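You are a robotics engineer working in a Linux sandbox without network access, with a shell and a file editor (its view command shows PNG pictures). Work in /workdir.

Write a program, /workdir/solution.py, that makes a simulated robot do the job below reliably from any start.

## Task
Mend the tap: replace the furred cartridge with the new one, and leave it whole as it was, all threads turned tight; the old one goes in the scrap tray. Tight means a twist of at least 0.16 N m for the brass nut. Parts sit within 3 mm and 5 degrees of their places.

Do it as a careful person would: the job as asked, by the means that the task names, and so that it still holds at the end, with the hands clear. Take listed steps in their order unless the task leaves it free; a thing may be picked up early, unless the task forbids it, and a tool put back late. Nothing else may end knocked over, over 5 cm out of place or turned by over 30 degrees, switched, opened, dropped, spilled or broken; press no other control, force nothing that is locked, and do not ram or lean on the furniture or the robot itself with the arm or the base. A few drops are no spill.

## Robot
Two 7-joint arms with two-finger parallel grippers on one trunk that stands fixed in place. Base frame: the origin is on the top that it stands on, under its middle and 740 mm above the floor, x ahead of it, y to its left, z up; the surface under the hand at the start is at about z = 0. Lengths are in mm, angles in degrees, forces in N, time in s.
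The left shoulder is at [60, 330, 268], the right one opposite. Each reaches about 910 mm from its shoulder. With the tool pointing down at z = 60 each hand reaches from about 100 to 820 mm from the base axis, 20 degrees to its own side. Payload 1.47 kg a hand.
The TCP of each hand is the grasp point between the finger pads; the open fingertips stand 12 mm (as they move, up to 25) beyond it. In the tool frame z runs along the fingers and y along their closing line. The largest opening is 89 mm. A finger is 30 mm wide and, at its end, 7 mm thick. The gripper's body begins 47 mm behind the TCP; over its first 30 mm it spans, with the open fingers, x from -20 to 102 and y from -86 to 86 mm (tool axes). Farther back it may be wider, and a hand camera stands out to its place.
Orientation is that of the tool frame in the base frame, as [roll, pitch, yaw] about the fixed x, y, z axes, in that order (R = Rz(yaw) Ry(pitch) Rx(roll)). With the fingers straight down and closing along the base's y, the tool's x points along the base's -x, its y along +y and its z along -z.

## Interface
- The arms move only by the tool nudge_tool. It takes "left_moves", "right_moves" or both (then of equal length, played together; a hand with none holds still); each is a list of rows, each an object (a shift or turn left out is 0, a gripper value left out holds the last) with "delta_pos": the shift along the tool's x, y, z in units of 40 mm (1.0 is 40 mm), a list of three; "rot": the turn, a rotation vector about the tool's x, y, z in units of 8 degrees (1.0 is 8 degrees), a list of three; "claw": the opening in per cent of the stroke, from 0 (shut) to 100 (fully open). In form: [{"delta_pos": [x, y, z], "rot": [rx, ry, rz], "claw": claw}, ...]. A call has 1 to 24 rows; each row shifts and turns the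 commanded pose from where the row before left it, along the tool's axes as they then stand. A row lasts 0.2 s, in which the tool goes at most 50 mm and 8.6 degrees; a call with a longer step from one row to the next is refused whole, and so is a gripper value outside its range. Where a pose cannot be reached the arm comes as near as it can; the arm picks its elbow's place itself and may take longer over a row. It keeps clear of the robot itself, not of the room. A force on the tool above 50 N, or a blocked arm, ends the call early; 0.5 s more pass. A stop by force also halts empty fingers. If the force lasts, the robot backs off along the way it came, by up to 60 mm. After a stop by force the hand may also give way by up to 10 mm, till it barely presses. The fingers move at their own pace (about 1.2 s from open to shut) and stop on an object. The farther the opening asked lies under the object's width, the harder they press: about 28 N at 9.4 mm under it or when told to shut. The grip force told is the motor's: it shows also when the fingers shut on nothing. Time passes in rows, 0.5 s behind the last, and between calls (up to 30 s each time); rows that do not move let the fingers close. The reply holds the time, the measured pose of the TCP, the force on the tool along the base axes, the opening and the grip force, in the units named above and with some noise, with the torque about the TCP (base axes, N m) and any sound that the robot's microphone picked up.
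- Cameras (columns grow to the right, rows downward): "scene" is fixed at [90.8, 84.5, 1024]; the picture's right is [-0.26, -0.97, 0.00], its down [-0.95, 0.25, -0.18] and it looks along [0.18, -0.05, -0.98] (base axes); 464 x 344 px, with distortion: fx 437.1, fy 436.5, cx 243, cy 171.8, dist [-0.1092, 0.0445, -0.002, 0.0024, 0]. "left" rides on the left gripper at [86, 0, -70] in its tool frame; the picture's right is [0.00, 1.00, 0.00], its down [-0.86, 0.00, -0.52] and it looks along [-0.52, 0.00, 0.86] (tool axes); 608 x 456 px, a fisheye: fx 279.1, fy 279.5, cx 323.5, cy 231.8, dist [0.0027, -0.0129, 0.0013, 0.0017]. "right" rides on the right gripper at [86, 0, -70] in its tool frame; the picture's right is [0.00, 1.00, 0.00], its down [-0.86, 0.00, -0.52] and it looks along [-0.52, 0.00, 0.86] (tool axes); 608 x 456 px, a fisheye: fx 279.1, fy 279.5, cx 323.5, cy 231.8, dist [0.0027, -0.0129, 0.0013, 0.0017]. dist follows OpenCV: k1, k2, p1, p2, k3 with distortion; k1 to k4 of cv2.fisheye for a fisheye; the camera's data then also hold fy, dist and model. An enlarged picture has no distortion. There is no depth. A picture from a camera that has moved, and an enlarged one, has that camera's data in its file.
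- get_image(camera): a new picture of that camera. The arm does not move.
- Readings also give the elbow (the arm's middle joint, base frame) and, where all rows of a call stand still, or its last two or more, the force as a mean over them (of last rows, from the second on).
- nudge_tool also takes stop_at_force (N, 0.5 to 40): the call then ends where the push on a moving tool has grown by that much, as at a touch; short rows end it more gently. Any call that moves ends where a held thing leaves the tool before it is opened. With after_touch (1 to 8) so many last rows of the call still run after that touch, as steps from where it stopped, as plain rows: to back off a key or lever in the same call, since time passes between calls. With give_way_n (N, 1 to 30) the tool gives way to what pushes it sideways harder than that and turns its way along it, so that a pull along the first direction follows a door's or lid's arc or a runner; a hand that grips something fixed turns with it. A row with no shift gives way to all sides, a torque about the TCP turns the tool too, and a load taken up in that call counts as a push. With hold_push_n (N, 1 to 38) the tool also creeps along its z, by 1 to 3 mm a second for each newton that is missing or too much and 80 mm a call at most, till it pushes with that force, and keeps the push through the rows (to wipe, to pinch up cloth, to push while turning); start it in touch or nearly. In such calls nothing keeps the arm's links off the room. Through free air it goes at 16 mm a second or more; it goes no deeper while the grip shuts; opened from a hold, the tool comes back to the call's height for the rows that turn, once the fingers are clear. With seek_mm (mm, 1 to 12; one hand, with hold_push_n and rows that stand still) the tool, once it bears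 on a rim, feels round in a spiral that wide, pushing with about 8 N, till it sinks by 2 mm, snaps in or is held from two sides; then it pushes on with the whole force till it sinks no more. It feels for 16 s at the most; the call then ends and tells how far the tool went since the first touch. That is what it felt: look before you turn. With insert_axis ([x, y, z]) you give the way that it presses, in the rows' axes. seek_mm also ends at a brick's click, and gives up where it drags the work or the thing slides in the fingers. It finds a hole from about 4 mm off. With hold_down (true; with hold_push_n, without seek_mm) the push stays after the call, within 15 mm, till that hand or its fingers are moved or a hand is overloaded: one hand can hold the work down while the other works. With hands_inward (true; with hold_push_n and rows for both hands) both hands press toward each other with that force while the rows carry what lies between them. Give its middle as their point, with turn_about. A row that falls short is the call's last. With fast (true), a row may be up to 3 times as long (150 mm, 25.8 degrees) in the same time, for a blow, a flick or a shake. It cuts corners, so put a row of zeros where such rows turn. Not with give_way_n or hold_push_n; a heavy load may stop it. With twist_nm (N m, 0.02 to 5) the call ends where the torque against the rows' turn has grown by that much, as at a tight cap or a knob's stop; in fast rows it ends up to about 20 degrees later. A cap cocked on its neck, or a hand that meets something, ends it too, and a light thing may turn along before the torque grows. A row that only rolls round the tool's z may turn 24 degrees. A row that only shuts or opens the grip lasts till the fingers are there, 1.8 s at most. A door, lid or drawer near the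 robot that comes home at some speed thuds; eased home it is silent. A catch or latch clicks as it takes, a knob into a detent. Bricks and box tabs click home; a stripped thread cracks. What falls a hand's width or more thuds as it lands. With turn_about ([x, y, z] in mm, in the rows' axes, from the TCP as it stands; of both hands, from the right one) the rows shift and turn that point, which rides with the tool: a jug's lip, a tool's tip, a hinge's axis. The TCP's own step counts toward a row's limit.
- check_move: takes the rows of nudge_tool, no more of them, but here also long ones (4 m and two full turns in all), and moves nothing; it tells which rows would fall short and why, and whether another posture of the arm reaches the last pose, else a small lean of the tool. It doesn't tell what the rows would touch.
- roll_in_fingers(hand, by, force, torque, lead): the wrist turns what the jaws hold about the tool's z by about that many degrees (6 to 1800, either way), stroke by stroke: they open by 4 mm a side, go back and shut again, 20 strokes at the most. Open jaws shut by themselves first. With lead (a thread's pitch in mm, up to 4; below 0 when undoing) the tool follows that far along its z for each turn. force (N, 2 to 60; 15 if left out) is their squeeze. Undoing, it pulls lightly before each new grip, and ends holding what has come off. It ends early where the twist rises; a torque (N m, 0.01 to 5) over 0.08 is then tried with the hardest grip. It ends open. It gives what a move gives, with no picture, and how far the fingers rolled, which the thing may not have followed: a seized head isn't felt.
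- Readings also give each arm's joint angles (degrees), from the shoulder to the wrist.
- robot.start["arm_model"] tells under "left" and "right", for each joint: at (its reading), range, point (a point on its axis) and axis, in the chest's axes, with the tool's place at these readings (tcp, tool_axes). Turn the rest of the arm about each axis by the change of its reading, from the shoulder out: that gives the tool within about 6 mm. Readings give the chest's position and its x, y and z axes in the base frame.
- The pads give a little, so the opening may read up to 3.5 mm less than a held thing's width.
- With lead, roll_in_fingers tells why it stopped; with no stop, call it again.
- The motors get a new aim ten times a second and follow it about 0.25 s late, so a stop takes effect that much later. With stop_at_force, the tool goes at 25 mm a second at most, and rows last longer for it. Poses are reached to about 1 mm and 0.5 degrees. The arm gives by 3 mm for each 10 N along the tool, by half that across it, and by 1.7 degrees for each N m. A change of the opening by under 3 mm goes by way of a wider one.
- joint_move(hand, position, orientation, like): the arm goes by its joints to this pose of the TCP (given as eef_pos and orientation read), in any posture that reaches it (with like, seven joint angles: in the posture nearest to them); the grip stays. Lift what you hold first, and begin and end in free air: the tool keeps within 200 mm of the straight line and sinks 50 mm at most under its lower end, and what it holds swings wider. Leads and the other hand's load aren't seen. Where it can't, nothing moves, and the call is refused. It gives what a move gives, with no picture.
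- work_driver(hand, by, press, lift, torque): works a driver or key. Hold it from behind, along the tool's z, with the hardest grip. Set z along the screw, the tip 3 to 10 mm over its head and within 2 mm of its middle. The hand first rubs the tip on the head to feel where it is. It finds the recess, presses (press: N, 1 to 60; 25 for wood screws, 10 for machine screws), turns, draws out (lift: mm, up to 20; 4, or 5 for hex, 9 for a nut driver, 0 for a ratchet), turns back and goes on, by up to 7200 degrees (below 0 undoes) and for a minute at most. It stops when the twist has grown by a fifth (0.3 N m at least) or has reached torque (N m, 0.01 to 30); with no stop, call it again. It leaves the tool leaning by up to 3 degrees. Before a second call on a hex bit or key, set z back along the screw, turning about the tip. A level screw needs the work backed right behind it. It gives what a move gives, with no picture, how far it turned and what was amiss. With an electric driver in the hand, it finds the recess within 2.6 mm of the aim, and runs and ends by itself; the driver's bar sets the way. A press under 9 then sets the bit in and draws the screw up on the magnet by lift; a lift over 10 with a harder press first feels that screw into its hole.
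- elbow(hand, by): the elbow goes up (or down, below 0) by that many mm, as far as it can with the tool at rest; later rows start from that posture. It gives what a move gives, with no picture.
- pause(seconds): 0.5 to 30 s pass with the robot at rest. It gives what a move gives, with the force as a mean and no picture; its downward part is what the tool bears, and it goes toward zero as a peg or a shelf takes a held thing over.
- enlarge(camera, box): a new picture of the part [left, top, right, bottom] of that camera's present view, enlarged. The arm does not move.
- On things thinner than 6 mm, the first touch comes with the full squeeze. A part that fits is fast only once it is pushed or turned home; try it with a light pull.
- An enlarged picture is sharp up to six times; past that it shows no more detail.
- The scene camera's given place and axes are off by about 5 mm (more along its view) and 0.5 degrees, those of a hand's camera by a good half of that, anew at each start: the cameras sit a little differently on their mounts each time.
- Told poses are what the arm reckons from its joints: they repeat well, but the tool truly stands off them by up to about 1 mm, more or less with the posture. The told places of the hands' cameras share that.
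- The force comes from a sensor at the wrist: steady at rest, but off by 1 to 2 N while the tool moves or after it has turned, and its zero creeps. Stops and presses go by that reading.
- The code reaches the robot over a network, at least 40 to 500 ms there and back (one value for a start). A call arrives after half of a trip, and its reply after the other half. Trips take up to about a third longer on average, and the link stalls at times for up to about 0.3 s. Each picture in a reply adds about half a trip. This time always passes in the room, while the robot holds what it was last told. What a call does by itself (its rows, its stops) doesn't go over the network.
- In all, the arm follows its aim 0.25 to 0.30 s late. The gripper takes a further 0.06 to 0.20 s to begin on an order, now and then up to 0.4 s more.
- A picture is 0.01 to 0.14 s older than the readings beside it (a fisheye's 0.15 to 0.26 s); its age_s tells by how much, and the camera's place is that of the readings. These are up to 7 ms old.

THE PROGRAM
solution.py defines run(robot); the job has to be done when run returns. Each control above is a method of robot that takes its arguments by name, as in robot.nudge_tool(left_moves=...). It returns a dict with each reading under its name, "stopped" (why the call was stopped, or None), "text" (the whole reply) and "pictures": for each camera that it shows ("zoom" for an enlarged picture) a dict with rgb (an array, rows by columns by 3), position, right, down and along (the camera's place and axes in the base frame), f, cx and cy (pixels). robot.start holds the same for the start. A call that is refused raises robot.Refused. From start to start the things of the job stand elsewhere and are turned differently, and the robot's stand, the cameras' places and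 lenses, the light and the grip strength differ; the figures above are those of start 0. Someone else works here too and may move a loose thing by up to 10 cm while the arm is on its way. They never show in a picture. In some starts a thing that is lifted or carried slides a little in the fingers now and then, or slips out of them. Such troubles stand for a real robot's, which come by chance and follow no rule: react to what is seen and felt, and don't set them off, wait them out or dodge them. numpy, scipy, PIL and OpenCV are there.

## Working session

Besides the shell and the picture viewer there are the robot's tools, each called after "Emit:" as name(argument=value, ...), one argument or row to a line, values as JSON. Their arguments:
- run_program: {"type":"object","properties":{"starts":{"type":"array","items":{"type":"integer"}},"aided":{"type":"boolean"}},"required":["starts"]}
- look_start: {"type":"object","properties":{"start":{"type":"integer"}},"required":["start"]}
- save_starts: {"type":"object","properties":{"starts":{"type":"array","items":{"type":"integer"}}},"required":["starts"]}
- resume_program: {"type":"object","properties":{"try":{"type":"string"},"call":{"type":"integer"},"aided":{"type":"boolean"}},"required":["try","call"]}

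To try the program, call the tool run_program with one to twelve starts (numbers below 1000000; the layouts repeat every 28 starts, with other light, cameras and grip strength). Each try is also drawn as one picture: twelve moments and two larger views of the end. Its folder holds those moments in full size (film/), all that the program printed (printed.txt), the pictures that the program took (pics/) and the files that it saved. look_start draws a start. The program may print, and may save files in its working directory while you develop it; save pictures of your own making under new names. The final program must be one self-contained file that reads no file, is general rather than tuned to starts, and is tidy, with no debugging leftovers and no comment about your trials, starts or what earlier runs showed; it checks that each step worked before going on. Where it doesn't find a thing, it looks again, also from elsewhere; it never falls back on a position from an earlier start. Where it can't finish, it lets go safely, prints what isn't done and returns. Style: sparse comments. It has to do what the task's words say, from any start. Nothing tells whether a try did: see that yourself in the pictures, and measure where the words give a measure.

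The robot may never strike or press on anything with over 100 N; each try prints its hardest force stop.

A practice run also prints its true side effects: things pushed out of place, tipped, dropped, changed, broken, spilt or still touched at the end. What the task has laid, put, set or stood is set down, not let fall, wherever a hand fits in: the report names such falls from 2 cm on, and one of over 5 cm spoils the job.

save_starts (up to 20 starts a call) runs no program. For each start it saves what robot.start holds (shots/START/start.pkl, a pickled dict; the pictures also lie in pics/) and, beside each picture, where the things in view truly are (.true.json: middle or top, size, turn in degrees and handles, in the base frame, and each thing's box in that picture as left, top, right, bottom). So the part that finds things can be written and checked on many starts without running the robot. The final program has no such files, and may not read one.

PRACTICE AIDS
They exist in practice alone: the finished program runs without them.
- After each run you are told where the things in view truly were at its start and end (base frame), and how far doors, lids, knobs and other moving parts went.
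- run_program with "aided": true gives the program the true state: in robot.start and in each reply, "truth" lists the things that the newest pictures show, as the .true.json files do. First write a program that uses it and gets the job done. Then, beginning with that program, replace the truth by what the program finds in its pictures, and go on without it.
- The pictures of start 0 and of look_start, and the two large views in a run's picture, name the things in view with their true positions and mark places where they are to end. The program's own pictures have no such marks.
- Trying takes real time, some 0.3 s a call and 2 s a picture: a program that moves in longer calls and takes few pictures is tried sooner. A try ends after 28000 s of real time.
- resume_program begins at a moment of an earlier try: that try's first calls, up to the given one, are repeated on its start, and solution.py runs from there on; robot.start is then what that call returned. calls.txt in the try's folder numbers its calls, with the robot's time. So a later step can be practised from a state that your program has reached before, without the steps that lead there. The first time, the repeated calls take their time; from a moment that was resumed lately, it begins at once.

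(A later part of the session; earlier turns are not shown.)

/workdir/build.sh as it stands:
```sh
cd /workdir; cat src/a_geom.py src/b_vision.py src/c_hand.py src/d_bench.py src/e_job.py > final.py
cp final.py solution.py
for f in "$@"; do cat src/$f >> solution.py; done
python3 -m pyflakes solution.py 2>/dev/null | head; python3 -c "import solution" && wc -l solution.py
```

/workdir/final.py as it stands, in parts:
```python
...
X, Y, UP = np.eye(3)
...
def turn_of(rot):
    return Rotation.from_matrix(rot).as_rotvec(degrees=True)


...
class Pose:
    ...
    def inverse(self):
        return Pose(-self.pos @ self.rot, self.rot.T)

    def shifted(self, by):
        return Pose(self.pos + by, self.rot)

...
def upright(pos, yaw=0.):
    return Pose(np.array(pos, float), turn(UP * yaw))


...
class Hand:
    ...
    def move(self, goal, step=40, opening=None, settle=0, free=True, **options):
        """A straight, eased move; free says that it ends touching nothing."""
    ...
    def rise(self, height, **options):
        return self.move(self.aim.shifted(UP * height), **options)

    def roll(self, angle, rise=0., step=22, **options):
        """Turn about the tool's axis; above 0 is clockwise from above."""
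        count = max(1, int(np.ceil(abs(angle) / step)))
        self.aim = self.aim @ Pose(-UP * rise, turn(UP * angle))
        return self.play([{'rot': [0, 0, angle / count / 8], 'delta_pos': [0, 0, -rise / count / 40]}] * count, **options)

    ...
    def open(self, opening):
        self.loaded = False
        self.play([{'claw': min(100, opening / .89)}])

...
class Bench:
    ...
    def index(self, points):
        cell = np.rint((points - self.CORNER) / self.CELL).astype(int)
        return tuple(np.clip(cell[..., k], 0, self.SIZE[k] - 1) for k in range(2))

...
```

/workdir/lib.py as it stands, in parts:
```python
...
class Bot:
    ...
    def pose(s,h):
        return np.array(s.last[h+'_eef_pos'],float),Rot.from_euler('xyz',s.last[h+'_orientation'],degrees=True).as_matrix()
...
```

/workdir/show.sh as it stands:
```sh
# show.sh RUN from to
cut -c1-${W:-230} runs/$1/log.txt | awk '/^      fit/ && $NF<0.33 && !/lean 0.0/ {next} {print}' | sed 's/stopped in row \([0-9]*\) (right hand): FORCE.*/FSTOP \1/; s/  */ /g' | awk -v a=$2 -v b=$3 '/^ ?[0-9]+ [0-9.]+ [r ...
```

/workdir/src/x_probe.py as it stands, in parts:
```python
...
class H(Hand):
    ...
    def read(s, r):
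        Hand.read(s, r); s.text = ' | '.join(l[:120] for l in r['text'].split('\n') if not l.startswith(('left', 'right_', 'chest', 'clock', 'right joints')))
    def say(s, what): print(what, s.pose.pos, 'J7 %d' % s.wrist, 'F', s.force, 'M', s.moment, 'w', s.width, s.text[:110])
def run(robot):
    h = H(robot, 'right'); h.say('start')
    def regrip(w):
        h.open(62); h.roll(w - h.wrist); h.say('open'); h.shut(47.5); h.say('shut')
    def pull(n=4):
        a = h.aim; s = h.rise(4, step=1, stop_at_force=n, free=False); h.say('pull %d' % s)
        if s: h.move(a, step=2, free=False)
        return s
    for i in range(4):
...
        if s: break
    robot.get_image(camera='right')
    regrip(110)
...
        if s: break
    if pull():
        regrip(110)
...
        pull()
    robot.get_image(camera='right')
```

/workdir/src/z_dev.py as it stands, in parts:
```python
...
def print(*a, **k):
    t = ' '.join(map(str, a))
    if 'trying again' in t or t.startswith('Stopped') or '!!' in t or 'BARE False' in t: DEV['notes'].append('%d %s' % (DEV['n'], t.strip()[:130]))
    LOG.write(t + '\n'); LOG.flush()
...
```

```bash
cd /workdir && python3 - <<'E'
p='src/x_probe.py'; s=open(p).read()
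s=s[:s.index("    pull()\n")]+'''    for i in range(4):
        s = h.roll(40, rise=-.17, step=10, twist_nm=.2); h.say('cw')
        if s: break
    robot.get_image(camera='right')
    regrip(110)
    for i in range(7):
        s = h.roll(-34, rise=.14, step=10, twist_nm=.25); h.say('ccw')
        if s: break
    if pull():
        regrip(110)
        s = h.roll(-240, rise=1, step=10, twist_nm=.25); h.say('ccw')
        pull()
    robot.get_image(camera='right')
'''
open(p,'w').write(s)
E
sh build.sh x_probe.py
```

```text
1229 solution.py
```

Emit:
resume_program(
  try="021_start59",
  call=120,
  aided=true,
)

```text
start 59: the program ran to its end; ended at 257 s after 17 calls; force stops 0; side effects: mixer nut is still touched; picture: runs/023_start59/film.png
truly, at the start (base frame, mm): mixer tap middle [294.0, 254.0, 72.0], turned -71.0 degrees; new cartridge middle [197.0, -41.0, 50.0], turned 105.0 degrees; chrome shroud middle [309.0, 209.0, 146.0], turned -71.0 degrees; tap lever middle [298.0, 241.0, 181.0], turned -71.0 degrees; lever cap middle [309.0, 209.0, 198.0], turned -71.0 degrees; scrap tray top [329.0, 30.0, 12.0], turned -86.0 degrees
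truly, at the end (base frame, mm): mixer tap middle [294.0, 254.0, 72.0], turned -71.0 degrees; new cartridge middle [197.0, -41.0, 50.0], turned 105.0 degrees; chrome shroud middle [361.0, -276.0, 23.0], turned -66.0 degrees; tap lever middle [420.0, -167.0, 10.0], turned -72.0 degrees; brass nut middle [309.0, 208.0, 151.0], turned 120.0 degrees; lever cap middle [334.0, -205.0, 7.0], turned -71.0 degrees; furred cartridge middle [309.0, 209.0, 159.0], turned -71.0 degrees; scrap tray top [329.0, 30.0, 12.0], turned -86.0 degrees; blue work board middle [312.0, 194.0, 4.0], turned -92.0 degrees; scrap tray middle [329.0, 30.0, 22.0], turned -86.0 degrees; mixer tap leaflet middle [563.0, 272.0, 133.0], turned -90.0 degrees
start [308.8 208.8 168.4] J7 -129 F [-0.2 -0.1  0.2] M [ 0.01 -0.01  0.  ] w 46.8 
cw [308.9 209.  168.2] J7 -91 F [1.3 2.3 0.1] M [ 0.24 -0.06  0.02] w 46.8 
cw [309.  209.2 168.1] J7 -54 F [ 1.4  2.8 -0.1] M [ 0.28 -0.08  0.04] w 46.8 
cw [309.3 209.2 167.9] J7 -17 F [0.7 2.3 0.2] M [ 0.11 -0.3   0.01] w 46.8 
cw [309.5 209.  167.6] J7 20 F [1.7 3.3 0. ] M [-0.2  -0.2   0.01] w 46.8 
open [309.6 208.  168.4] J7 103 F [ 0.3 -0.1  0.1] M [0.01 0.04 0.01] w 62.4 
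shut [309.7 208.6 168.4] J7 102 F [ 0.  -0.1  0.2] M [ 0.02 -0.02  0.03] w 46.8 
ccw [309.5 208.7 168.7] J7 72 F [0.  0.2 0.4] M [0.02 0.03 0.  ] w 46.8 
ccw [309.5 208.9 168.8] J7 40 F [-0.5  0.8  0.2] M [-0.15 -0.18 -0.03] w 46.8 
ccw [309.4 209.  169. ] J7 9 F [0.7 2.6 1.3] M [-0.12 -0.18 -0.04] w 46.8 
ccw [309.2 209.1 169.1] J7 -22 F [1.  2.6 1.4] M [-0.11 -0.19 -0.03] w 46.8 
ccw [309.  208.5 169.2] J7 -53 F [-0.1  1.1  2.5] M [-0.06 -0.06  0.  ] w 46.8 
ccw [309.1 208.5 169.2] J7 -85 F [-0.3  0.1  3.6] M [-0.02 -0.03 -0.02] w 46.8 
ccw [309.2 208.4 169.2] J7 -118 F [-0.6  0.6  2.8] M [-0.07 -0.03  0.  ] w 46.8 
pull 0 [308.8 208.1 171.6] J7 -118 F [ 0.   0.1 -1.5] M [0. 0. 0.] w 46.8
```

```bash
cd /workdir && for d in runs/02[01]_*; do echo "$d $(awk '/^## mount cap/{f=1} f&&/SEEN cap/{print $3,$4,$5,$6} f&&/LOWER|snap|HELD/{printf "%s | ", (/snap/?"snap":$0)}' $d/log.txt | sed 's/true.*tilt . @[0-9]*//; s/  */ /g' | cut -c1-200)"; done; grep -c "LOWER.*False" runs/02[01]*/log.txt | tr '\n' ' '; grep -h "LOWER" runs/02[01]*/log.txt | sort | sed 's/  */ /g' | awk '{printf "%s;", $0} END{print ""}' | sed 's/LOWER //g' | cut -c1-3000
```

```text
runs/020_start29  HELD cap True [-0.65 -0.34 28.3 ] [-0.04 -0.46 -0.01] | snap | LOWER cap True [-0.78 -0.16 -0.61] | [265.07 131.42 197.94] yaw
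runs/020_start35  HELD cap True [ 0.19 0.34 28.37] [-0.09 -0.33 0.11] | snap | LOWER cap True [-0.32 -1.07 -0.17] | [302.21 99.33 197.76] yaw
runs/021_start56  HELD cap True [ 0.54 -0.34 25.08] [-0.12 -0.31 -0.4 ] | LOWER cap True [-0.14 0.93 0.8 ] | snap | [315.36 131.14 198.94] yaw
runs/021_start58  HELD cap True [-1.83 -0.02 27.3 ] [-0.06 -0.23 0.2 ] | snap | LOWER cap True [ 0.55 0. -0.5 ] | [341.99 40.62 197.78] yaw
runs/021_start59 
runs/021_start60  HELD cap True [-0.11 -0.39 27.48] [ 0.29 -0.17 0.19] | snap | LOWER cap True [ 0.3 -0.09 -0.28] | [353.39 77.63 197.92] yaw
runs/021_start61  HELD cap True [ 0.08 0.21 26.82] [ 0.22 -0.24 -0.02] | snap | LOWER cap True [-0.54 0.11 -0.05] | [384.57 201. 198.07] yaw
runs/021_start62  HELD cap True [-1.58 -0.09 29.44] [ 0.08 -0.65 -0.1 ] | snap | LOWER cap True [-0.5 0.73 -1.16] | [348.23 103.26 197.59] yaw
runs/021_start64  HELD cap True [-1.45 -0.75 27.31] [ 0.07 -0.56 0.12] | snap | LOWER cap True [-0.88 -0.49 -0.52] | [337.95 195.1 197.46] yaw
runs/021_start65  HELD cap True [-1.43 -0.57 28.58] [ 0.1 -0.29 -0.19] | snap | LOWER cap True [-0.74 0.95 -0.72] | [311.26 91.38 197.24] yaw
runs/021_start66  HELD cap True [ 0.17 0.38 28.61] [-0.3 -0.29 -0.14] | snap | LOWER cap True [-0.91 -0.78 -0.31] | [381.08 142.03 197.9 ]
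runs/021_start67 
runs/021_start68  HELD cap True [ 0.16 0.12 28.87] [ 0.24 -0.49 0. ] | snap | LOWER cap True [-0.28 0.37 -0.14] | [367. 92.24 197.88] yaw
runs/021_start69 
runs/020_start29/log.txt:0 runs/020_start35/log.txt:0 runs/021_start56/log.txt:1 runs/021_start58/log.txt:6 runs/021_start59/log.txt:0 runs/021_start60/log.txt:2 runs/021_start61/log.txt:1 runs/021_start62/log.txt:1 runs/021_start64/log.txt:1 runs/021_start65/log.txt:1 runs/021_start66/log.txt:0 runs/021_start67/log.txt:0 runs/021_start68/log.txt:1 runs/021_start69/log.txt:0  cap False [-0.04 1.19 6.47]; cap False [0.25 0.53 6.91]; cap False [0.26 0.49 7.23]; cap False [0.28 0.39 6.68]; cap False [0.4 0.93 7.85]; cap False [0.57 0.58 7.19]; cap False [0.7 0.59 6.45]; cap False [0.96 0.53 7.03]; cap True [ 0.3 -0.09 -0.28]; cap True [ 0.55 0. -0.5 ]; cap True [-0.14 0.93 0.8 ]; cap True [-0.28 0.37 -0.14]; cap True [-0.32 -1.07 -0.17]; cap True [-0.5 0.73 -1.16]; cap True [-0.54 0.11 -0.05]; cap True [-0.74 0.95 -0.72]; cap True [-0.78 -0.16 -0.61]; cap True [-0.88 -0.49 -0.52]; cap True [-0.91 -0.78 -0.31]; lever True [ 0.05 0.12 -0.27]; lever True [ 0.22 0.63 -0.22]; lever True [ 0.38 0.75 -0.3 ]; lever True [ 0.4 0.55 -1.02]; lever True [ 0.49 -0.01 -0.52]; lever True [ 0.79 -0.05 -0.28]; lever True [-0.28 0.63 -0.51]; lever True [-0.38 -0.19 -0.17]; lever True [-0.55 0.19 0.15]; lever True [-0.93 0.26 -0.29]; lever True [0.43 0.24 0. ]; new cartridge False [ 0.12 -0.05 14.01]; new cartridge False [ 0.17 0.24 15.94]; new cartridge False [ 0.44 0.03 14.14]; new cartridge False [-0.09 0.53 14.93]; new cartridge False [-0.3 1.28 2.02]; new cartridge False [-0.39 0.11 14.11]; new cartridge True [ 0.02 0.22 -0.25]; new cartridge True [ 0.15 0.45 -0.64]; new cartridge True [ 0.18 0.16 -0.92]; new cartridge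 True [ 0.32 -0.02 -0.54]; new cartridge True [ 0.38 -0.87 -0.71]; new cartridge True [ 0.4 -0.06 -0.18]; new cartridge True [ 0.49 0.09 -0.63]; new cartridge True [-0.06 0.14 -0.71]; new cartridge True [-0.25 0.07 -1.02]; new cartridge True [-0.68 -0.08 -1.1 ]; new cartridge True [-0.85 -0.42 -0.95]; nut True [ 0.08 -0.02 4.11]; nut True [-0.06 -0.52 3.98]; nut True [-0.3 -0. 4.23]; nut True [-0.4 -0.14 4.21]; nut True [-0.4 -0.33 4.67]; nut True [-0.74 -0.18 4.36]; nut True [-0.79 -0.16 4.03]; nut True [-0.82 0.31 3.8 ]; nut True [-0.86 0.34 3.61]; nut True [-0.87 0.33 4.21]; nut True [-1.12 0.1 3.6 ]; shroud True [ 0.03 0.05 -0.45]; shroud True [ 0.07 0.07 -0.51]; shroud True [ 0.36 0.33 -0.09]; shroud True [ 0.36 0.4 -0.23]; shroud True [ 0.42 0.55 -0.36]; shroud True [ 0.58 0.15 -0.13]; shroud True [-0.11 0.27 -0.29]; shroud True [-0.19 0.45 -0.64]; shroud True [-0.29 0.09 -0.59]; shroud True [-0.53 0.7 -0.92]; shroud True [-1.24 0.72 -0.92];
```

```bash
cd /workdir && for d in runs/02[01]_*; do echo "$d $(awk '/^## tighten/{f=1} f&&/ r \[/{l=$0; if(/w 4[67]/)m=$0} f&&/SEEN nut/{sub(/.*M \[/,"",m); print m, $0; exit}' $d/log.txt | sed 's/  */ /g' | cut -c1-170)"; done; grep -h "SEEN" runs/02[01]*/log.txt | grep -c None; for p in cap lever shroud nut furred new; do echo $p $(grep -h -B2 "SEEN $p" runs/02[01]*/log.txt | awk '/fit n/{if($NF>m)m=$NF} /SEEN/{print m; m=0}' | sort -n | head -8 | tr '\n' ' '); done;  for p in cap lever shroud nut furred new; do echo held $p $(grep -h -B1 "HELD $p" runs/02[01]*/log.txt | awk '/fit n/{if($NF>m)m=$NF} /HELD/{print m; m=0}' | sort -n | head -8 | tr '\n' ' '); done
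```

```text
runs/020_start29  0.22 -0.13 0.26] w 47.6 J7 28 SEEN nut [265.06 131.63 143.46] yaw 75.4 lean 0.0 true [264.0, 132.0, 144.0] yaw -102.0 tilt 0 @556
runs/020_start35 -0.03 -0.22 0.29] w 47.2 J7 24 SEEN nut [302.22 99.17 143.75] yaw 117.6 lean 0.2 true [302.0, 99.0, 144.0] yaw -11.0 tilt 0 @449
runs/021_start56  0.09 -0.14 0.29] w 47.5 J7 22 SEEN nut [315.53 131.36 143.93] yaw 84.2 lean 0.2 true [316.0, 131.0, 144.0] yaw -75.0 tilt 0 @415
runs/021_start58  0.06 -0.05 0.29] w 46.7 J7 21 SEEN nut [341.72 41.07 143.32] yaw 117.7 lean 0.2 true [341.0, 41.0, 144.0] yaw -1.0 tilt 0 @485
runs/021_start59 
runs/021_start60 0.01 0.09 0.32] w 47.5 J7 24 SEEN nut [353.3 77.66 143.74] yaw 109.5 lean 0.1 true [353.0, 79.0, 144.0] yaw -12.0 tilt 0 @569
runs/021_start61  0.6 -0.16 0.35] w 46.8 J7 63 SEEN nut [384.61 200.93 143.8 ] yaw 95.4 lean 0.1 true [384.0, 200.0, 144.0] yaw -60.0 tilt 0 @456
runs/021_start62 0. 0.07 0.3 ] w 46.8 J7 22 SEEN nut [348.27 103.13 143.97] yaw 92.3 lean 0.1 true [347.0, 103.0, 144.0] yaw -47.0 tilt 0 @432
runs/021_start64 0.12 0.4 0.33] w 46.7 J7 29 SEEN nut [337.78 195.41 143.3 ] yaw 92.1 lean 0.4 true [337.0, 196.0, 144.0] yaw -64.0 tilt 0 @490
runs/021_start65 0.22 0. 0.28] w 47.5 J7 23 SEEN nut [310.98 91.74 143.77] yaw 86.3 lean 0.1 true [311.0, 92.0, 144.0] yaw -71.0 tilt 0 @469
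runs/021_start66 -0.1 0.17 0.3 ] w 46.8 J7 24 SEEN nut [380.91 141.91 143.46] yaw 85.6 lean 0.1 true [380.0, 142.0, 144.0] yaw 87.0 tilt 0 @425
runs/021_start67 
runs/021_start68  0. -0.24 0.21] w 46.8 J7 29 SEEN nut [367.23 92.6 143.76] yaw 86.8 lean 0.2 true [367.0, 92.0, 144.0] yaw -61.0 tilt 0 @428
runs/021_start69 
8
cap 0.76 0.77 0.77 0.78 0.79 0.79 0.79 0.79
lever 0.50 0.53 0.54 0.54 0.54 0.55 0.55 0.56
shroud 0.04 0.04 0.57 0.61 0.63 0.64 0.65 0.65
nut 0.06 0.10 0.15 0.16 0.18 0.19 0.63 0.64
furred 0.50 0.53 0.54 0.54 0.55 0.56 0.56 0.57
new 0.60 0.62 0.63 0.63 0.64 0.65 0.66 0.66
held cap 0.66 0.69 0.69 0.69 0.69 0.70 0.71 0.71
held lever 0.13 0.14 0.15 0.15 0.16 0.16 0.17 0.17
held shroud 0.63 0.64 0.65 0.65 0.65 0.65 0.66 0.66
held nut 0.67 0.68 0.68 0.69 0.69 0.70 0.70 0.70
held furred 0.15 0.15 0.15 0.57 0.58 0.59 0.59 0.60
held new 0.57 0.60 0.60 0.61 0.61 0.61 0.61 0.62
```

```bash
cd /workdir && cut -c1-170 runs/019_start8/printed.txt | sed 's/  */ /g' | tail -22; for s in 58 62 64 65 60 61 68; do echo == $s; grep -E "^   (HELD|LOWER|TAP|SEEN)|^## mount|FSTOP|FORCE" runs/021_start$s/log.txt | sed 's/  */ /g; s/stopped in row.*//' | awk '/^## mount (cap|new)/{f=1} f{print} /SEEN/{f=0}' | grep -vE "^[0-9]" | cut -c1-140; done
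```

```text
stop5 off 0.0 1.6 e [-0.1 0.23 -0.41] -> [-0.14 1.16 7.11] stop 1 F [-0.47 -0.62 -0. ] M [ 0.05 -0.08 -0. ] | press [-0.14 1.15 8.71] F [-0.69 -0.23 0.4 ] M [ 0.
stop5 off 0.0 -1.6 e [ 0.2 -0.03 0.21] -> [-0.23 -1.1 16.59] stop 0 F [-0.41 0.38 1.3 ] M [-0.03 -0.02 -0. ]
stop12 off 0.0 0.0 e [-0.4 0.7 0.7] -> [ 0.14 -0.28 16.8 ] stop 0 F [-0.08 -0.41 0.8 ] M [-0.09 -0.05 -0. ]
stop12 off -0.8 0.0 e [-0.13 0.1 -0. ] -> [-0.59 0.39 16.7 ] stop 0 F [0.3 0.11 0.8 ] M [ 0. -0.05 -0. ]
stop12 off -1.6 0.0 e [-0.37 -0.7 0.3 ] -> [-1.66 -0.36 16.5 ] stop 0 F [ 0.01 -0.1 0.9 ] M [-0.03 -0. -0.01]
stop12 off -2.4 0.0 e [-0.4 0.6 0.8] -> [-1.97 -0.17 15.8 ] stop 0 F [ 0.52 -0.38 0.8 ] M [-0.06 -0.07 -0.01]
stop12 off -3.2 0.0 e [-0.34 -0.5 0.69] -> [-2.79 0.19 16.21] stop 0 F [ 3.21 -0.06 0.89] M [-0.05 -0. -0.01]
stop12 off 0.8 0.0 e [ 0.03 -0.2 0.3 ] -> [ 0.1 0.52 15.7 ] stop 0 F [-2.67 -0.72 -0.4 ] M [ 0. -0.05 -0. ]
stop12 off 0.0 0.8 e [ 0.2 -0.03 -0.2 ] -> [-0.11 0.91 16.51] stop 0 F [-0.39 -0.12 1. ] M [ 0.02 -0.02 -0. ]
stop12 off 0.0 -0.8 e [-0.3 -0.27 0. ] -> [-0.24 -0.8 17.1 ] stop 0 F [-0.01 0.3 0.6 ] M [ 0.03 -0.05 -0. ]
stop12 off 0.0 1.6 e [-0.7 -0.17 -0.41] -> [-0.42 1. 15.71] stop 0 F [-0.11 0.19 0.8 ] M [ 0.04 -0.01 -0.01]
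stop12 off 0.0 -1.6 e [-0.3 0.17 -0.19] -> [-0.23 -1.1 16.19] stop 0 F [-2.46 1.4 -0.49] M [-0.06 -0.04 -0. ]
give off 0.0 0.0 e [ 0.3 0.2 -0.2] -> [-0.3 0.6 15.8] stop 0 F [-0.28 -0.42 0.5 ] M [-0.05 -0.02 -0.01]
give off -0.8 0.0 e [-0.33 -0.4 0.2 ] -> [-0.17 -0.19 16.4 ] stop 0 F [-0.1 -0.01 0.8 ] M [-0.02 -0.01 -0. ]
give off -1.6 0.0 e [ 0.33 -0.3 0.2 ] -> [-1.78 0.03 16.7 ] stop 0 F [0.5 0.02 0.8 ] M [ 0.01 -0.07 -0. ]
give off -2.4 0.0 e [ 0.6 -0. -0.8] -> [-2.09 0.33 15.31] stop 0 F [ 0.51 -0.08 0.8 ] M [0.02 0.09 0. ]
give off -3.2 0.0 e [-0.04 -0.1 -0.31] -> [-2.27 -0.28 15.5 ] stop 0 F [0.5 0.12 1. ] M [-0. 0.08 -0.01]
give off 0.8 0.0 e [-0.27 0.3 -0.3 ] -> [ 0.32 0.03 15.3 ] stop 0 F [-2.78 -0.42 0.1 ] M [-0.11 -0.05 -0. ]
give off 0.0 0.8 e [-0.5 0.17 0.1 ] -> [-0.07 0.01 16.8 ] stop 0 F [-0.1 0.09 0.9 ] M [ 0.01 -0.03 -0.01]
give off 0.0 -0.8 e [0.2 0.33 0. ] -> [-0.15 -0.5 16.7 ] stop 0 F [-0.09 -0.11 0.9 ] M [-0.05 -0.03 -0.01]
give off 0.0 1.6 e [ 0.2 -0.27 -0.11] -> [-0.32 1.1 16.41] stop 0 F [-0.49 -0.33 0.7 ] M [0.02 0.02 0. ]
give off 0.0 -1.6 e [-0.4 -0.23 0.51] -> [-0.52 -1.21 15.79] stop 0 F [-0.34 0.88 0.51] M [ 0.01 -0.02 -0.01]
== 58
## mount new cartridge cpu 9
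 HELD new cartridge True [ 0.06 -0.05 47.57] [-0.04 0.67 0.06] true [352.0, 20.0, 266.0] yaw 48.0 tilt 0 @295
 TAP [341.46 40.89 -0. ] 117.7
 LOWER new cartridge False [-0.09 0.53 14.93]
 HELD new cartridge True [ 0.06 -0.12 47.59] [0.03 0.69 0.05] true [353.0, 20.0, 267.0] yaw 48.0 tilt 0 @309
 TAP [341.74 40.95 0. ] 117.7
 LOWER new cartridge False [-0.39 0.11 14.11]
 HELD new cartridge True [ 0.06 -0.11 47.55] [0.03 0.65 0.05] true [353.0, 20.0, 268.0] yaw 48.0 tilt 1 @324
 TAP [341.67 40.74 -0. ] 117.7
 LOWER new cartridge False [ 0.17 0.24 15.94]
 HELD new cartridge True [ 0.03 -0.1 47.73] [0.02 0.74 0.05] true [353.0, 19.0, 267.0] yaw 42.0 tilt 0 @337
 TAP [341.79 40.81 0. ] 117.7
 LOWER new cartridge True [ 0.15 0.45 -0.64]
 SEEN new cartridge [341.21 41.22 159.16] yaw 117.7 lean 0.2 true [340.0, 41.0, 159.0] yaw 42.0 tilt 0 @352
## mount cap cpu 17
 HELD cap True [-1.83 -0.02 27.3 ] [-0.06 -0.23 0.2 ] true [356.0, 20.0, 233.0] yaw 11.0 tilt 1 @625
 TAP [341.99 41.53 0. ] 117.6
 LOWER cap False [0.57 0.58 7.19]
 HELD cap True [-1.77 0. 27.22] [ 0.01 -0.2 0.2 ] true [353.0, 20.0, 232.0] yaw 11.0 tilt 0 @637
 TAP [342.56 41.24 -0. ] 117.7
 LOWER cap False [-0.04 1.19 6.47]
 HELD cap True [-1.79 0.01 27.24] [ 0.08 -0.15 0.2 ] true [354.0, 20.0, 233.0] yaw 11.0 tilt 1 @650
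 TAP [341.93 41.46 0. ] 117.7
 LOWER cap False [0.4 0.93 7.85]
 HELD cap True [-1.88 -0.02 27.28] [ 0.1 -0.4 0.21] true [353.0, 20.0, 233.0] yaw 11.0 tilt 0 @663
 TAP [342.28 40.94 -0. ] 117.7
 LOWER cap True [ 0.55 0. -0.5 ]
 SEEN cap [341.99 40.62 197.78] yaw 117.7 lean 0.2 true [341.0, 41.0, 198.0] yaw 11.0 tilt 0 @675
== 62
## mount new cartridge cpu 10
 HELD new cartridge True [-0.57 -0.03 47.8 ] [-0.32 0.29 0. ] true [347.0, 78.0, 266.0] yaw -152.0 tilt 0 @307
 TAP [347.91 103.26 -0. ] 92.3
 LOWER new cartridge True [-0.68 -0.08 -1.1 ]
 SEEN new cartridge [347.84 103.49 158.97] yaw 92.3 lean 0.3 true [347.0, 103.0, 159.0] yaw -152.0 tilt 0 @322
## mount cap cpu 15
 HELD cap True [-1.58 -0.09 29.44] [ 0.08 -0.65 -0.1 ] true [350.0, 78.0, 232.0] yaw 95.0 tilt 0 @548
 TAP [348.44 103.41 -0. ] 92.3
 LOWER cap False [0.7 0.59 6.45]
 HELD cap True [-1.58 -0.1 29.43] [ 0.02 -0.89 -0.11] true [349.0, 79.0, 234.0] yaw 95.0 tilt 0 @562
 TAP [348.5 103.98 -0. ] 92.3
 LOWER cap True [-0.5 0.73 -1.16]
 SEEN cap [348.23 103.26 197.59] yaw 92.3 lean 0.1 true [347.0, 103.0, 198.0] yaw 95.0 tilt 0 @574
== 64
## mount new cartridge cpu 10
 HELD new cartridge True [ 1.06 -0.91 48.38] [ 0.26 0.03 -0. ] true [339.0, 171.0, 267.0] yaw 45.0 tilt 0 @327
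 TAP [337.55 195.86 -0. ] 92.1
 LOWER new cartridge False [ 0.12 -0.05 14.01]
 HELD new cartridge True [ 1.04 -0.92 48.42] [ 0.25 0.09 -0. ] true [339.0, 171.0, 267.0] yaw 44.0 tilt 1 @344
 TAP [337.42 195.95 -0. ] 92.1
 LOWER new cartridge True [ 0.49 0.09 -0.63]
 SEEN new cartridge [338.2 195.4 158.83] yaw 92.1 lean 0.3 true [338.0, 195.0, 159.0] yaw 45.0 tilt 0 @360
## mount cap cpu 15
 HELD cap True [-1.45 -0.75 27.31] [ 0.07 -0.56 0.12] true [338.0, 170.0, 232.0] yaw -88.0 tilt 1 @607
 TAP [338.09 196.17 0. ] 92.0
 LOWER cap True [-0.88 -0.49 -0.52]
 SEEN cap [337.95 195.1 197.46] yaw 92.0 lean 0.2 true [337.0, 196.0, 198.0] yaw -88.0 tilt 0 @621
== 65
## mount new cartridge cpu 9
 HELD new cartridge True [ 0.09 -0.84 49.21] [ 0.41 0.29 -0.1 ] true [309.0, 68.0, 267.0] yaw 136.0 tilt 0 @336
 TAP [310.95 91.8 -0. ] 86.3
 LOWER new cartridge True [-0.25 0.07 -1.02]
 SEEN new cartridge [311.43 91.75 159.14] yaw 86.3 lean 0.4 true [311.0, 93.0, 159.0] yaw 135.0 tilt 0 @352
## mount cap cpu 14
 HELD cap True [-1.43 -0.57 28.58] [ 0.1 -0.29 -0.19] true [309.0, 68.0, 232.0] yaw 67.0 tilt 0 @592
 TAP [311.48 92.53 0. ] 86.3
 LOWER cap False [0.25 0.53 6.91]
 HELD cap True [-1.4 -0.58 28.5 ] [ 0.12 -0.44 -0.19] true [311.0, 69.0, 233.0] yaw 68.0 tilt 0 @606
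 TAP [311.33 92.16 0. ] 86.3
 LOWER cap True [-0.74 0.95 -0.72]
 SEEN cap [311.26 91.38 197.24] yaw 86.3 lean 0.2 true [311.0, 92.0, 198.0] yaw 67.0 tilt 0 @620
== 60
## mount new cartridge cpu 11
 HELD new cartridge True [ 0.79 -0.44 47.65] [ 0.02 0.61 -0.16] true [364.0, 56.0, 267.0] yaw -13.0 tilt 0 @380
 TAP [353.17 78.19 -0. ] 109.6
 LOWER new cartridge False [ 0.44 0.03 14.14]
 HELD new cartridge True [ 0.79 -0.47 49.47] [ 0.06 0.56 -0.17] true [362.0, 55.0, 266.0] yaw -14.0 tilt 1 @395
 TAP [353.17 77.99 -0. ] 109.6
 LOWER new cartridge False [-0.3 1.28 2.02]
 HELD new cartridge True [ 0.83 -0.44 51.9 ] [ 0.04 0.57 -0.16] true [363.0, 56.0, 265.0] yaw -14.0 tilt 0 @412
 TAP [353.17 77.91 -0. ] 109.6
 LOWER new cartridge True [ 0.38 -0.87 -0.71]
 SEEN new cartridge [353.43 78.56 159.15] yaw 109.6 lean 0.3 true [354.0, 79.0, 159.0] yaw -14.0 tilt 0 @426
## mount cap cpu 17
 HELD cap True [-0.11 -0.39 27.48] [ 0.29 -0.17 0.19] true [363.0, 55.0, 232.0] yaw -100.0 tilt 0 @674
 TAP [352.91 77.14 -0. ] 109.5
 LOWER cap True [ 0.3 -0.09 -0.28]
 SEEN cap [353.39 77.63 197.92] yaw 109.5 lean 0.2 true [353.0, 79.0, 198.0] yaw -100.0 tilt 0 @686
== 61
## mount new cartridge cpu 9
 HELD new cartridge True [-0.6 0.15 47.15] [ 0.01 0.07 -0.05] true [387.0, 174.0, 267.0] yaw -106.0 tilt 0 @302
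 TAP [384.19 200.34 0. ] 95.5
 LOWER new cartridge True [ 0.02 0.22 -0.25]
 SEEN new cartridge [384.5 201.08 159.49] yaw 95.5 lean 0.4 true [384.0, 200.0, 159.0] yaw -106.0 tilt 0 @318
## mount cap cpu 14
 HELD cap True [ 0.08 0.21 26.82] [ 0.22 -0.24 -0.02] true [388.0, 176.0, 230.0] yaw -85.0 tilt 0 @566
 TAP [385.27 202.02 0. ] 95.4
 LOWER cap False [0.28 0.39 6.68]
 HELD cap True [-0.3 0.15 26.67] [ 0.56 -3.28 0.28] true [387.0, 177.0, 233.0] yaw -85.0 tilt 3 @580
 TAP [384.9 201.71 0. ] 95.4
 LOWER cap True [-0.54 0.11 -0.05]
 SEEN cap [384.57 201. 198.07] yaw 95.4 lean 0.2 true [384.0, 200.0, 198.0] yaw -85.0 tilt 0 @593
== 68
## mount new cartridge cpu 9
 HELD new cartridge True [ 0.27 0.12 49.43] [ 0.02 0.3 -0.22] true [366.0, 67.0, 268.0] yaw -37.0 tilt 0 @306
 TAP [366.77 92.35 -0. ] 86.8
 LOWER new cartridge True [ 0.18 0.16 -0.92]
 SEEN new cartridge [366.92 92.58 159.2 ] yaw 86.8 lean 0.4 true [367.0, 92.0, 159.0] yaw -37.0 tilt 0 @323
## mount cap cpu 14
 HELD cap True [ 0.16 0.12 28.87] [ 0.24 -0.49 0. ] true [366.0, 67.0, 232.0] yaw -112.0 tilt 0 @536
 TAP [367.19 92.67 -0. ] 86.9
 LOWER cap False [0.96 0.53 7.03]
 HELD cap True [ 0.15 0.14 28.84] [ 0.2 -0.57 -0.01] true [366.0, 67.0, 233.0] yaw -111.0 tilt 0 @549
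 TAP [367.08 93.02 0. ] 86.9
 LOWER cap True [-0.28 0.37 -0.14]
 SEEN cap [367. 92.24 197.88] yaw 86.9 lean 0.3 true [367.0, 92.0, 198.0] yaw -111.0 tilt 0 @562
```

```bash
cd /workdir && sh show.sh 021_start58 312 324 | cut -c1-200; python3 - <<'E'
p='src/x_probe.py'; s=open(p).read()
s=s[:s.index("def run(robot)")]+'''def run(robot):
    h = H(robot, 'right'); start = h.pose; h.say('start')
    for dx, dy in ((0,0),(1,0),(0,1.5),(0,-1.5),(-1.5,0),(-3,0),(-1.5,1.5),(-1.5,-1.5),(-1.5,2.5)):
        for mode, opts in (('plain', dict(stop_at_force=12)), ('give', dict(stop_at_force=12, give_way_n=1.5))):
            goal = start @ upright([dx, dy, 0])
            h.move(goal, step=5, settle=2); e = start.inverse()(h.pose.pos)
            stopped = h.move(goal.shifted(-UP * 10.5), step=1, free=False, **opts)
            line = '%s %s -> %s stop %d F %s rot %s w %.1f' % (mode, e[:2], start.inverse()(h.pose.pos), stopped, start.rot.T @ h.force, turn_of(start.rot.T @ h.pose.rot), h.width)
            if stopped and mode == 'plain':
                h.rise(-2, step=1, free=False, settle=2)
                line += ' | press %s F %s' % (start.inverse()(h.pose.pos), start.rot.T @ h.force)
            print(line.replace('  ', ' '))
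            h.aim = h.pose
            h.rise(start.pos[2] - h.aim.pos[2], step=3, stop_at_force=14)
'''
open('src/x_probe.py','w').write(s)
E
sh build.sh x_probe.py
```

```text
312 624.6 r [355.5 20.5 252.1] e [0.86 0.32 0.01] yaw 117.6 lean 0.4 F [ 0.5 0.4 -0.7] M [-0.07 0.07 0. ] w 23.9 J7 -68 
 fit n=313 pos [356.82 18.9 224.6 ] lean 0.5 yaw 117.4 match 0.71
 HELD cap True [-1.83 -0.02 27.3 ] [-0.06 -0.23 0.2 ] true [356.0, 20.0, 233.0] yaw 11.0 tilt 1 @625
 fit n=314 pos [341.99 41.53 0.68] lean 0.0 yaw 117.7 match 0.39
 TAP [341.99 41.53 0. ] 117.6
315 627.2 r [341.9 43.4 252. ] e [ 0.67 0.68 -0.09] yaw 117.7 lean 0.4 F [ 0.1 0.6 -0.6] M [-0.09 0.03 0.01] w 23.9 J7 -65 
316 628.8 r [341.1 43.1 232.7] e [-0.13 0.38 0.39] yaw 117.6 lean 0.4 F [ 0.1 -0.1 0.5] M [0. 0.01 0. ] w 23.9 J7 -65 
317 632.3 r [341.8 43.3 225.5] e [ 0.57 0.58 15.19] yaw 117.6 lean 0.4 F [-0.2 -0.3 0.9] M [-0.01 0.01 0. ] w 23.9 J7 -65 FSTOP 15
 LOWER cap False [0.57 0.58 7.19]
318 633.9 r [341.4 43.1 234. ] e [-0.4 -0.2 -0.31] yaw 117.6 lean 0.4 F [ 0.4 0.4 -0.4] M [-0.05 0.05 -0.01] w 23.9 J7 -65 
319 635.4 r [341.4 43. 252.4] e [-0.4 -0.3 0.1] yaw 117.6 lean 0.4 F [ 0.4 0.3 -0.2] M [-0.04 0.06 -0.01] w 23.9 J7 -65 
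320 637.2 r [353.2 21. 252. ] e [ 0.3 0.04 -0.3 ] yaw 117.8 lean 0.1 F [-0.1 0.2 -0.1] M [-0.03 -0.01 0. ] w 23.9 J7 -68 
 fit n=321 pos [354.69 19.31 224.39] lean 0.0 yaw 117.6 match 0.69
 HELD cap True [-1.77 0. 27.22] [ 0.01 -0.2 0.2 ] true [353.0, 20.0, 232.0] yaw 11.0 tilt 0 @637
 fit n=322 pos [342.56 41.24 -0.29] lean 0.0 yaw 117.6 match 0.42
 TAP [342.56 41.24 -0. ] 117.7
323 639.7 r [341.9 41.6 251.8] e [-0.14 0.09 -0.35] yaw 117.9 lean 0.1 F [ 0. 0.1 -0.4] M [-0.01 -0.01 0. ] w 23.9 J7 -65 
324 641.3 r [342.2 41.5 232.1] e [ 0.16 -0.01 -0.13] yaw 117.9 lean 0.1 F [0.2 0.2 0.2] M [-0.02 0.02 -0.01] w 23.9 J7 -65 
1222 solution.py
```

Emit:
resume_program(
  try="021_start58",
  call=316,
  aided=true,
)

```text
start 58: the program ran to its end; ended at 727 s after 56 calls; force stops 0; side effects: mixer cap is still touched; picture: runs/024_start58/film.png
truly, at the start (base frame, mm): mixer tap middle [318.0, 83.0, 72.0], turned -62.0 degrees; new cartridge middle [261.0, -198.0, 50.0], turned 48.0 degrees; chrome shroud middle [341.0, 41.0, 146.0], turned -62.0 degrees; tap lever middle [325.0, 71.0, 181.0], turned -62.0 degrees; lever cap middle [341.0, 41.0, 198.0], turned -62.0 degrees; scrap tray top [388.0, -137.0, 12.0], turned 74.0 degrees; blue work board middle [325.0, 30.0, 4.0], turned -82.0 degrees; scrap tray middle [388.0, -137.0, 22.0], turned 74.0 degrees; mixer tap leaflet middle [615.0, 30.0, 133.0], turned -90.0 degrees
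truly, at the end (base frame, mm): mixer tap middle [319.0, 83.0, 72.0], turned -62.0 degrees; new cartridge middle [342.0, 41.0, 159.0], turned 42.0 degrees; chrome shroud middle [341.0, 41.0, 146.0], turned -68.0 degrees; tap lever middle [326.0, 71.0, 180.0], turned -63.0 degrees; lever cap middle [343.0, 41.0, 206.0], turned 11.0 degrees; scrap tray top [388.0, -137.0, 12.0], turned 74.0 degrees; blue work board middle [325.0, 30.0, 4.0], turned -82.0 degrees; scrap tray middle [388.0, -137.0, 22.0], turned 74.0 degrees; mixer tap leaflet middle [615.0, 30.0, 133.0], turned -90.0 degrees
start [341.3  43.2 232.7] J7 -65 F [ 0.1 -0.1  0.5] M [0.   0.01 0.  ] w 23.9 
plain [-0.04 0.09] -> [0.03 0.52 7.1 ] stop 0 F [-0.73 -1.34 -7.4 ] rot [-0.1 -0. -0. ] w 23.9
give [-0.43 0.14] -> [-0.19 0.29 7.4 ] stop 0 F [-1.24 -2.51 -8.3 ] rot [-0.2 -0.1 0. ] w 23.9
plain [1.  0.21] -> [0.62 0.04 6.7 ] stop 1 F [-0.26 -0.37 -0.7 ] rot [-0.2 -0.2 0. ] w 23.9 | press [0.53 0.44 6.9 ] F [-0.81 -0.79 -3.8 ]
give [ 1.53 -0.33] -> [1.29 0.27 6.51] stop 0 F [-1.  -1.03 -7.5 ] rot [-0.1 -0.2 0.1] w 23.9
plain [-0.4  1.17] -> [0.33 1.46 6.4 ] stop 0 F [-2.16 -3.12 -9.9 ] rot [-0.1 0.3 -0. ] w 23.9
give [0.16 1.58] -> [-0.16 1.54 6.39] stop 1 F [ 0.38 -0.71 -0.89] rot [ 0. -0.1 0. ] w 23.9
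plain [ 0.22 -2.14] -> [ 0.28 -1.04 7.61] stop 0 F [-1.43 -0.  -6.31] rot [-0.3 -0.2 0.1] w 23.9
give [ 0.24 -2. ] -> [-0.65 -1.48 13.2 ] stop 0 F [-1.45 1.49 -0.72] rot [-0. -0.2 0.1] w 23.9
plain [-1.42 -0.52] -> [-0.46 0.15 7.5 ] stop 0 F [-0.25 -1.19 -6.1 ] rot [-0.2 0.5 -0.1] w 23.9
give [-1.79 -0.7 ] -> [-1.62 -0.67 9.49] stop 0 F [ 1.07 0.55 -0.49] rot [ 0. -0.3 -0.1] w 23.9
plain [-3.02 0.58] -> [-2.21 0.48 7.18] stop 0 F [ 1.11 -1.4 -8.69] rot [ 0.1 0.1 -0.1] w 23.9
give [-3.29 -0. ] -> [-2.21 0.7  7.18] stop 0 F [ 0.37 -1.91 -9.39] rot [-0.4 0. -0.2] w 23.9
plain [-2.96 1.08] -> [-2.27 1.46 6.78] stop 1 F [ 1.13 -0.43 -0.89] rot [0.1 0.2 0.3] w 23.9 | press [-2.57 1.19 6.88] F [ 1.29 -0.93 -3.69]
give [-1.19 1.63] -> [-0.89 2.29 5.99] stop 0 F [-1.03 -1.84 -7.6 ] rot [-0.1 0.2 -0.2] w 23.9
plain [-1.6 -1.72] -> [-1.31 -1.5 12.4 ] stop 0 F [ 1.49 1.68 -0.4 ] rot [ 0.1 -0.3 -0.1] w 23.9
give [-1.94 -1.69] -> [-1.74 -1.74 10.29] stop 0 F [-0.1  0.62 -0. ] rot [ 0.1 0.1 -0.1] w 23.9
plain [-1.44 2.75] -> [-1.67 3.79 5.18] stop 0 F [ -0.75 -1.71 -10.1 ] rot [-0.2 0.2 0.3] w 23.9
give [-1.59 1.91] -> [-1.06 1.97 6.49] stop 0 F [ -1.16 -3.06 -11.3 ] rot [-0.2 0.2 -0.2] w 23.9
```

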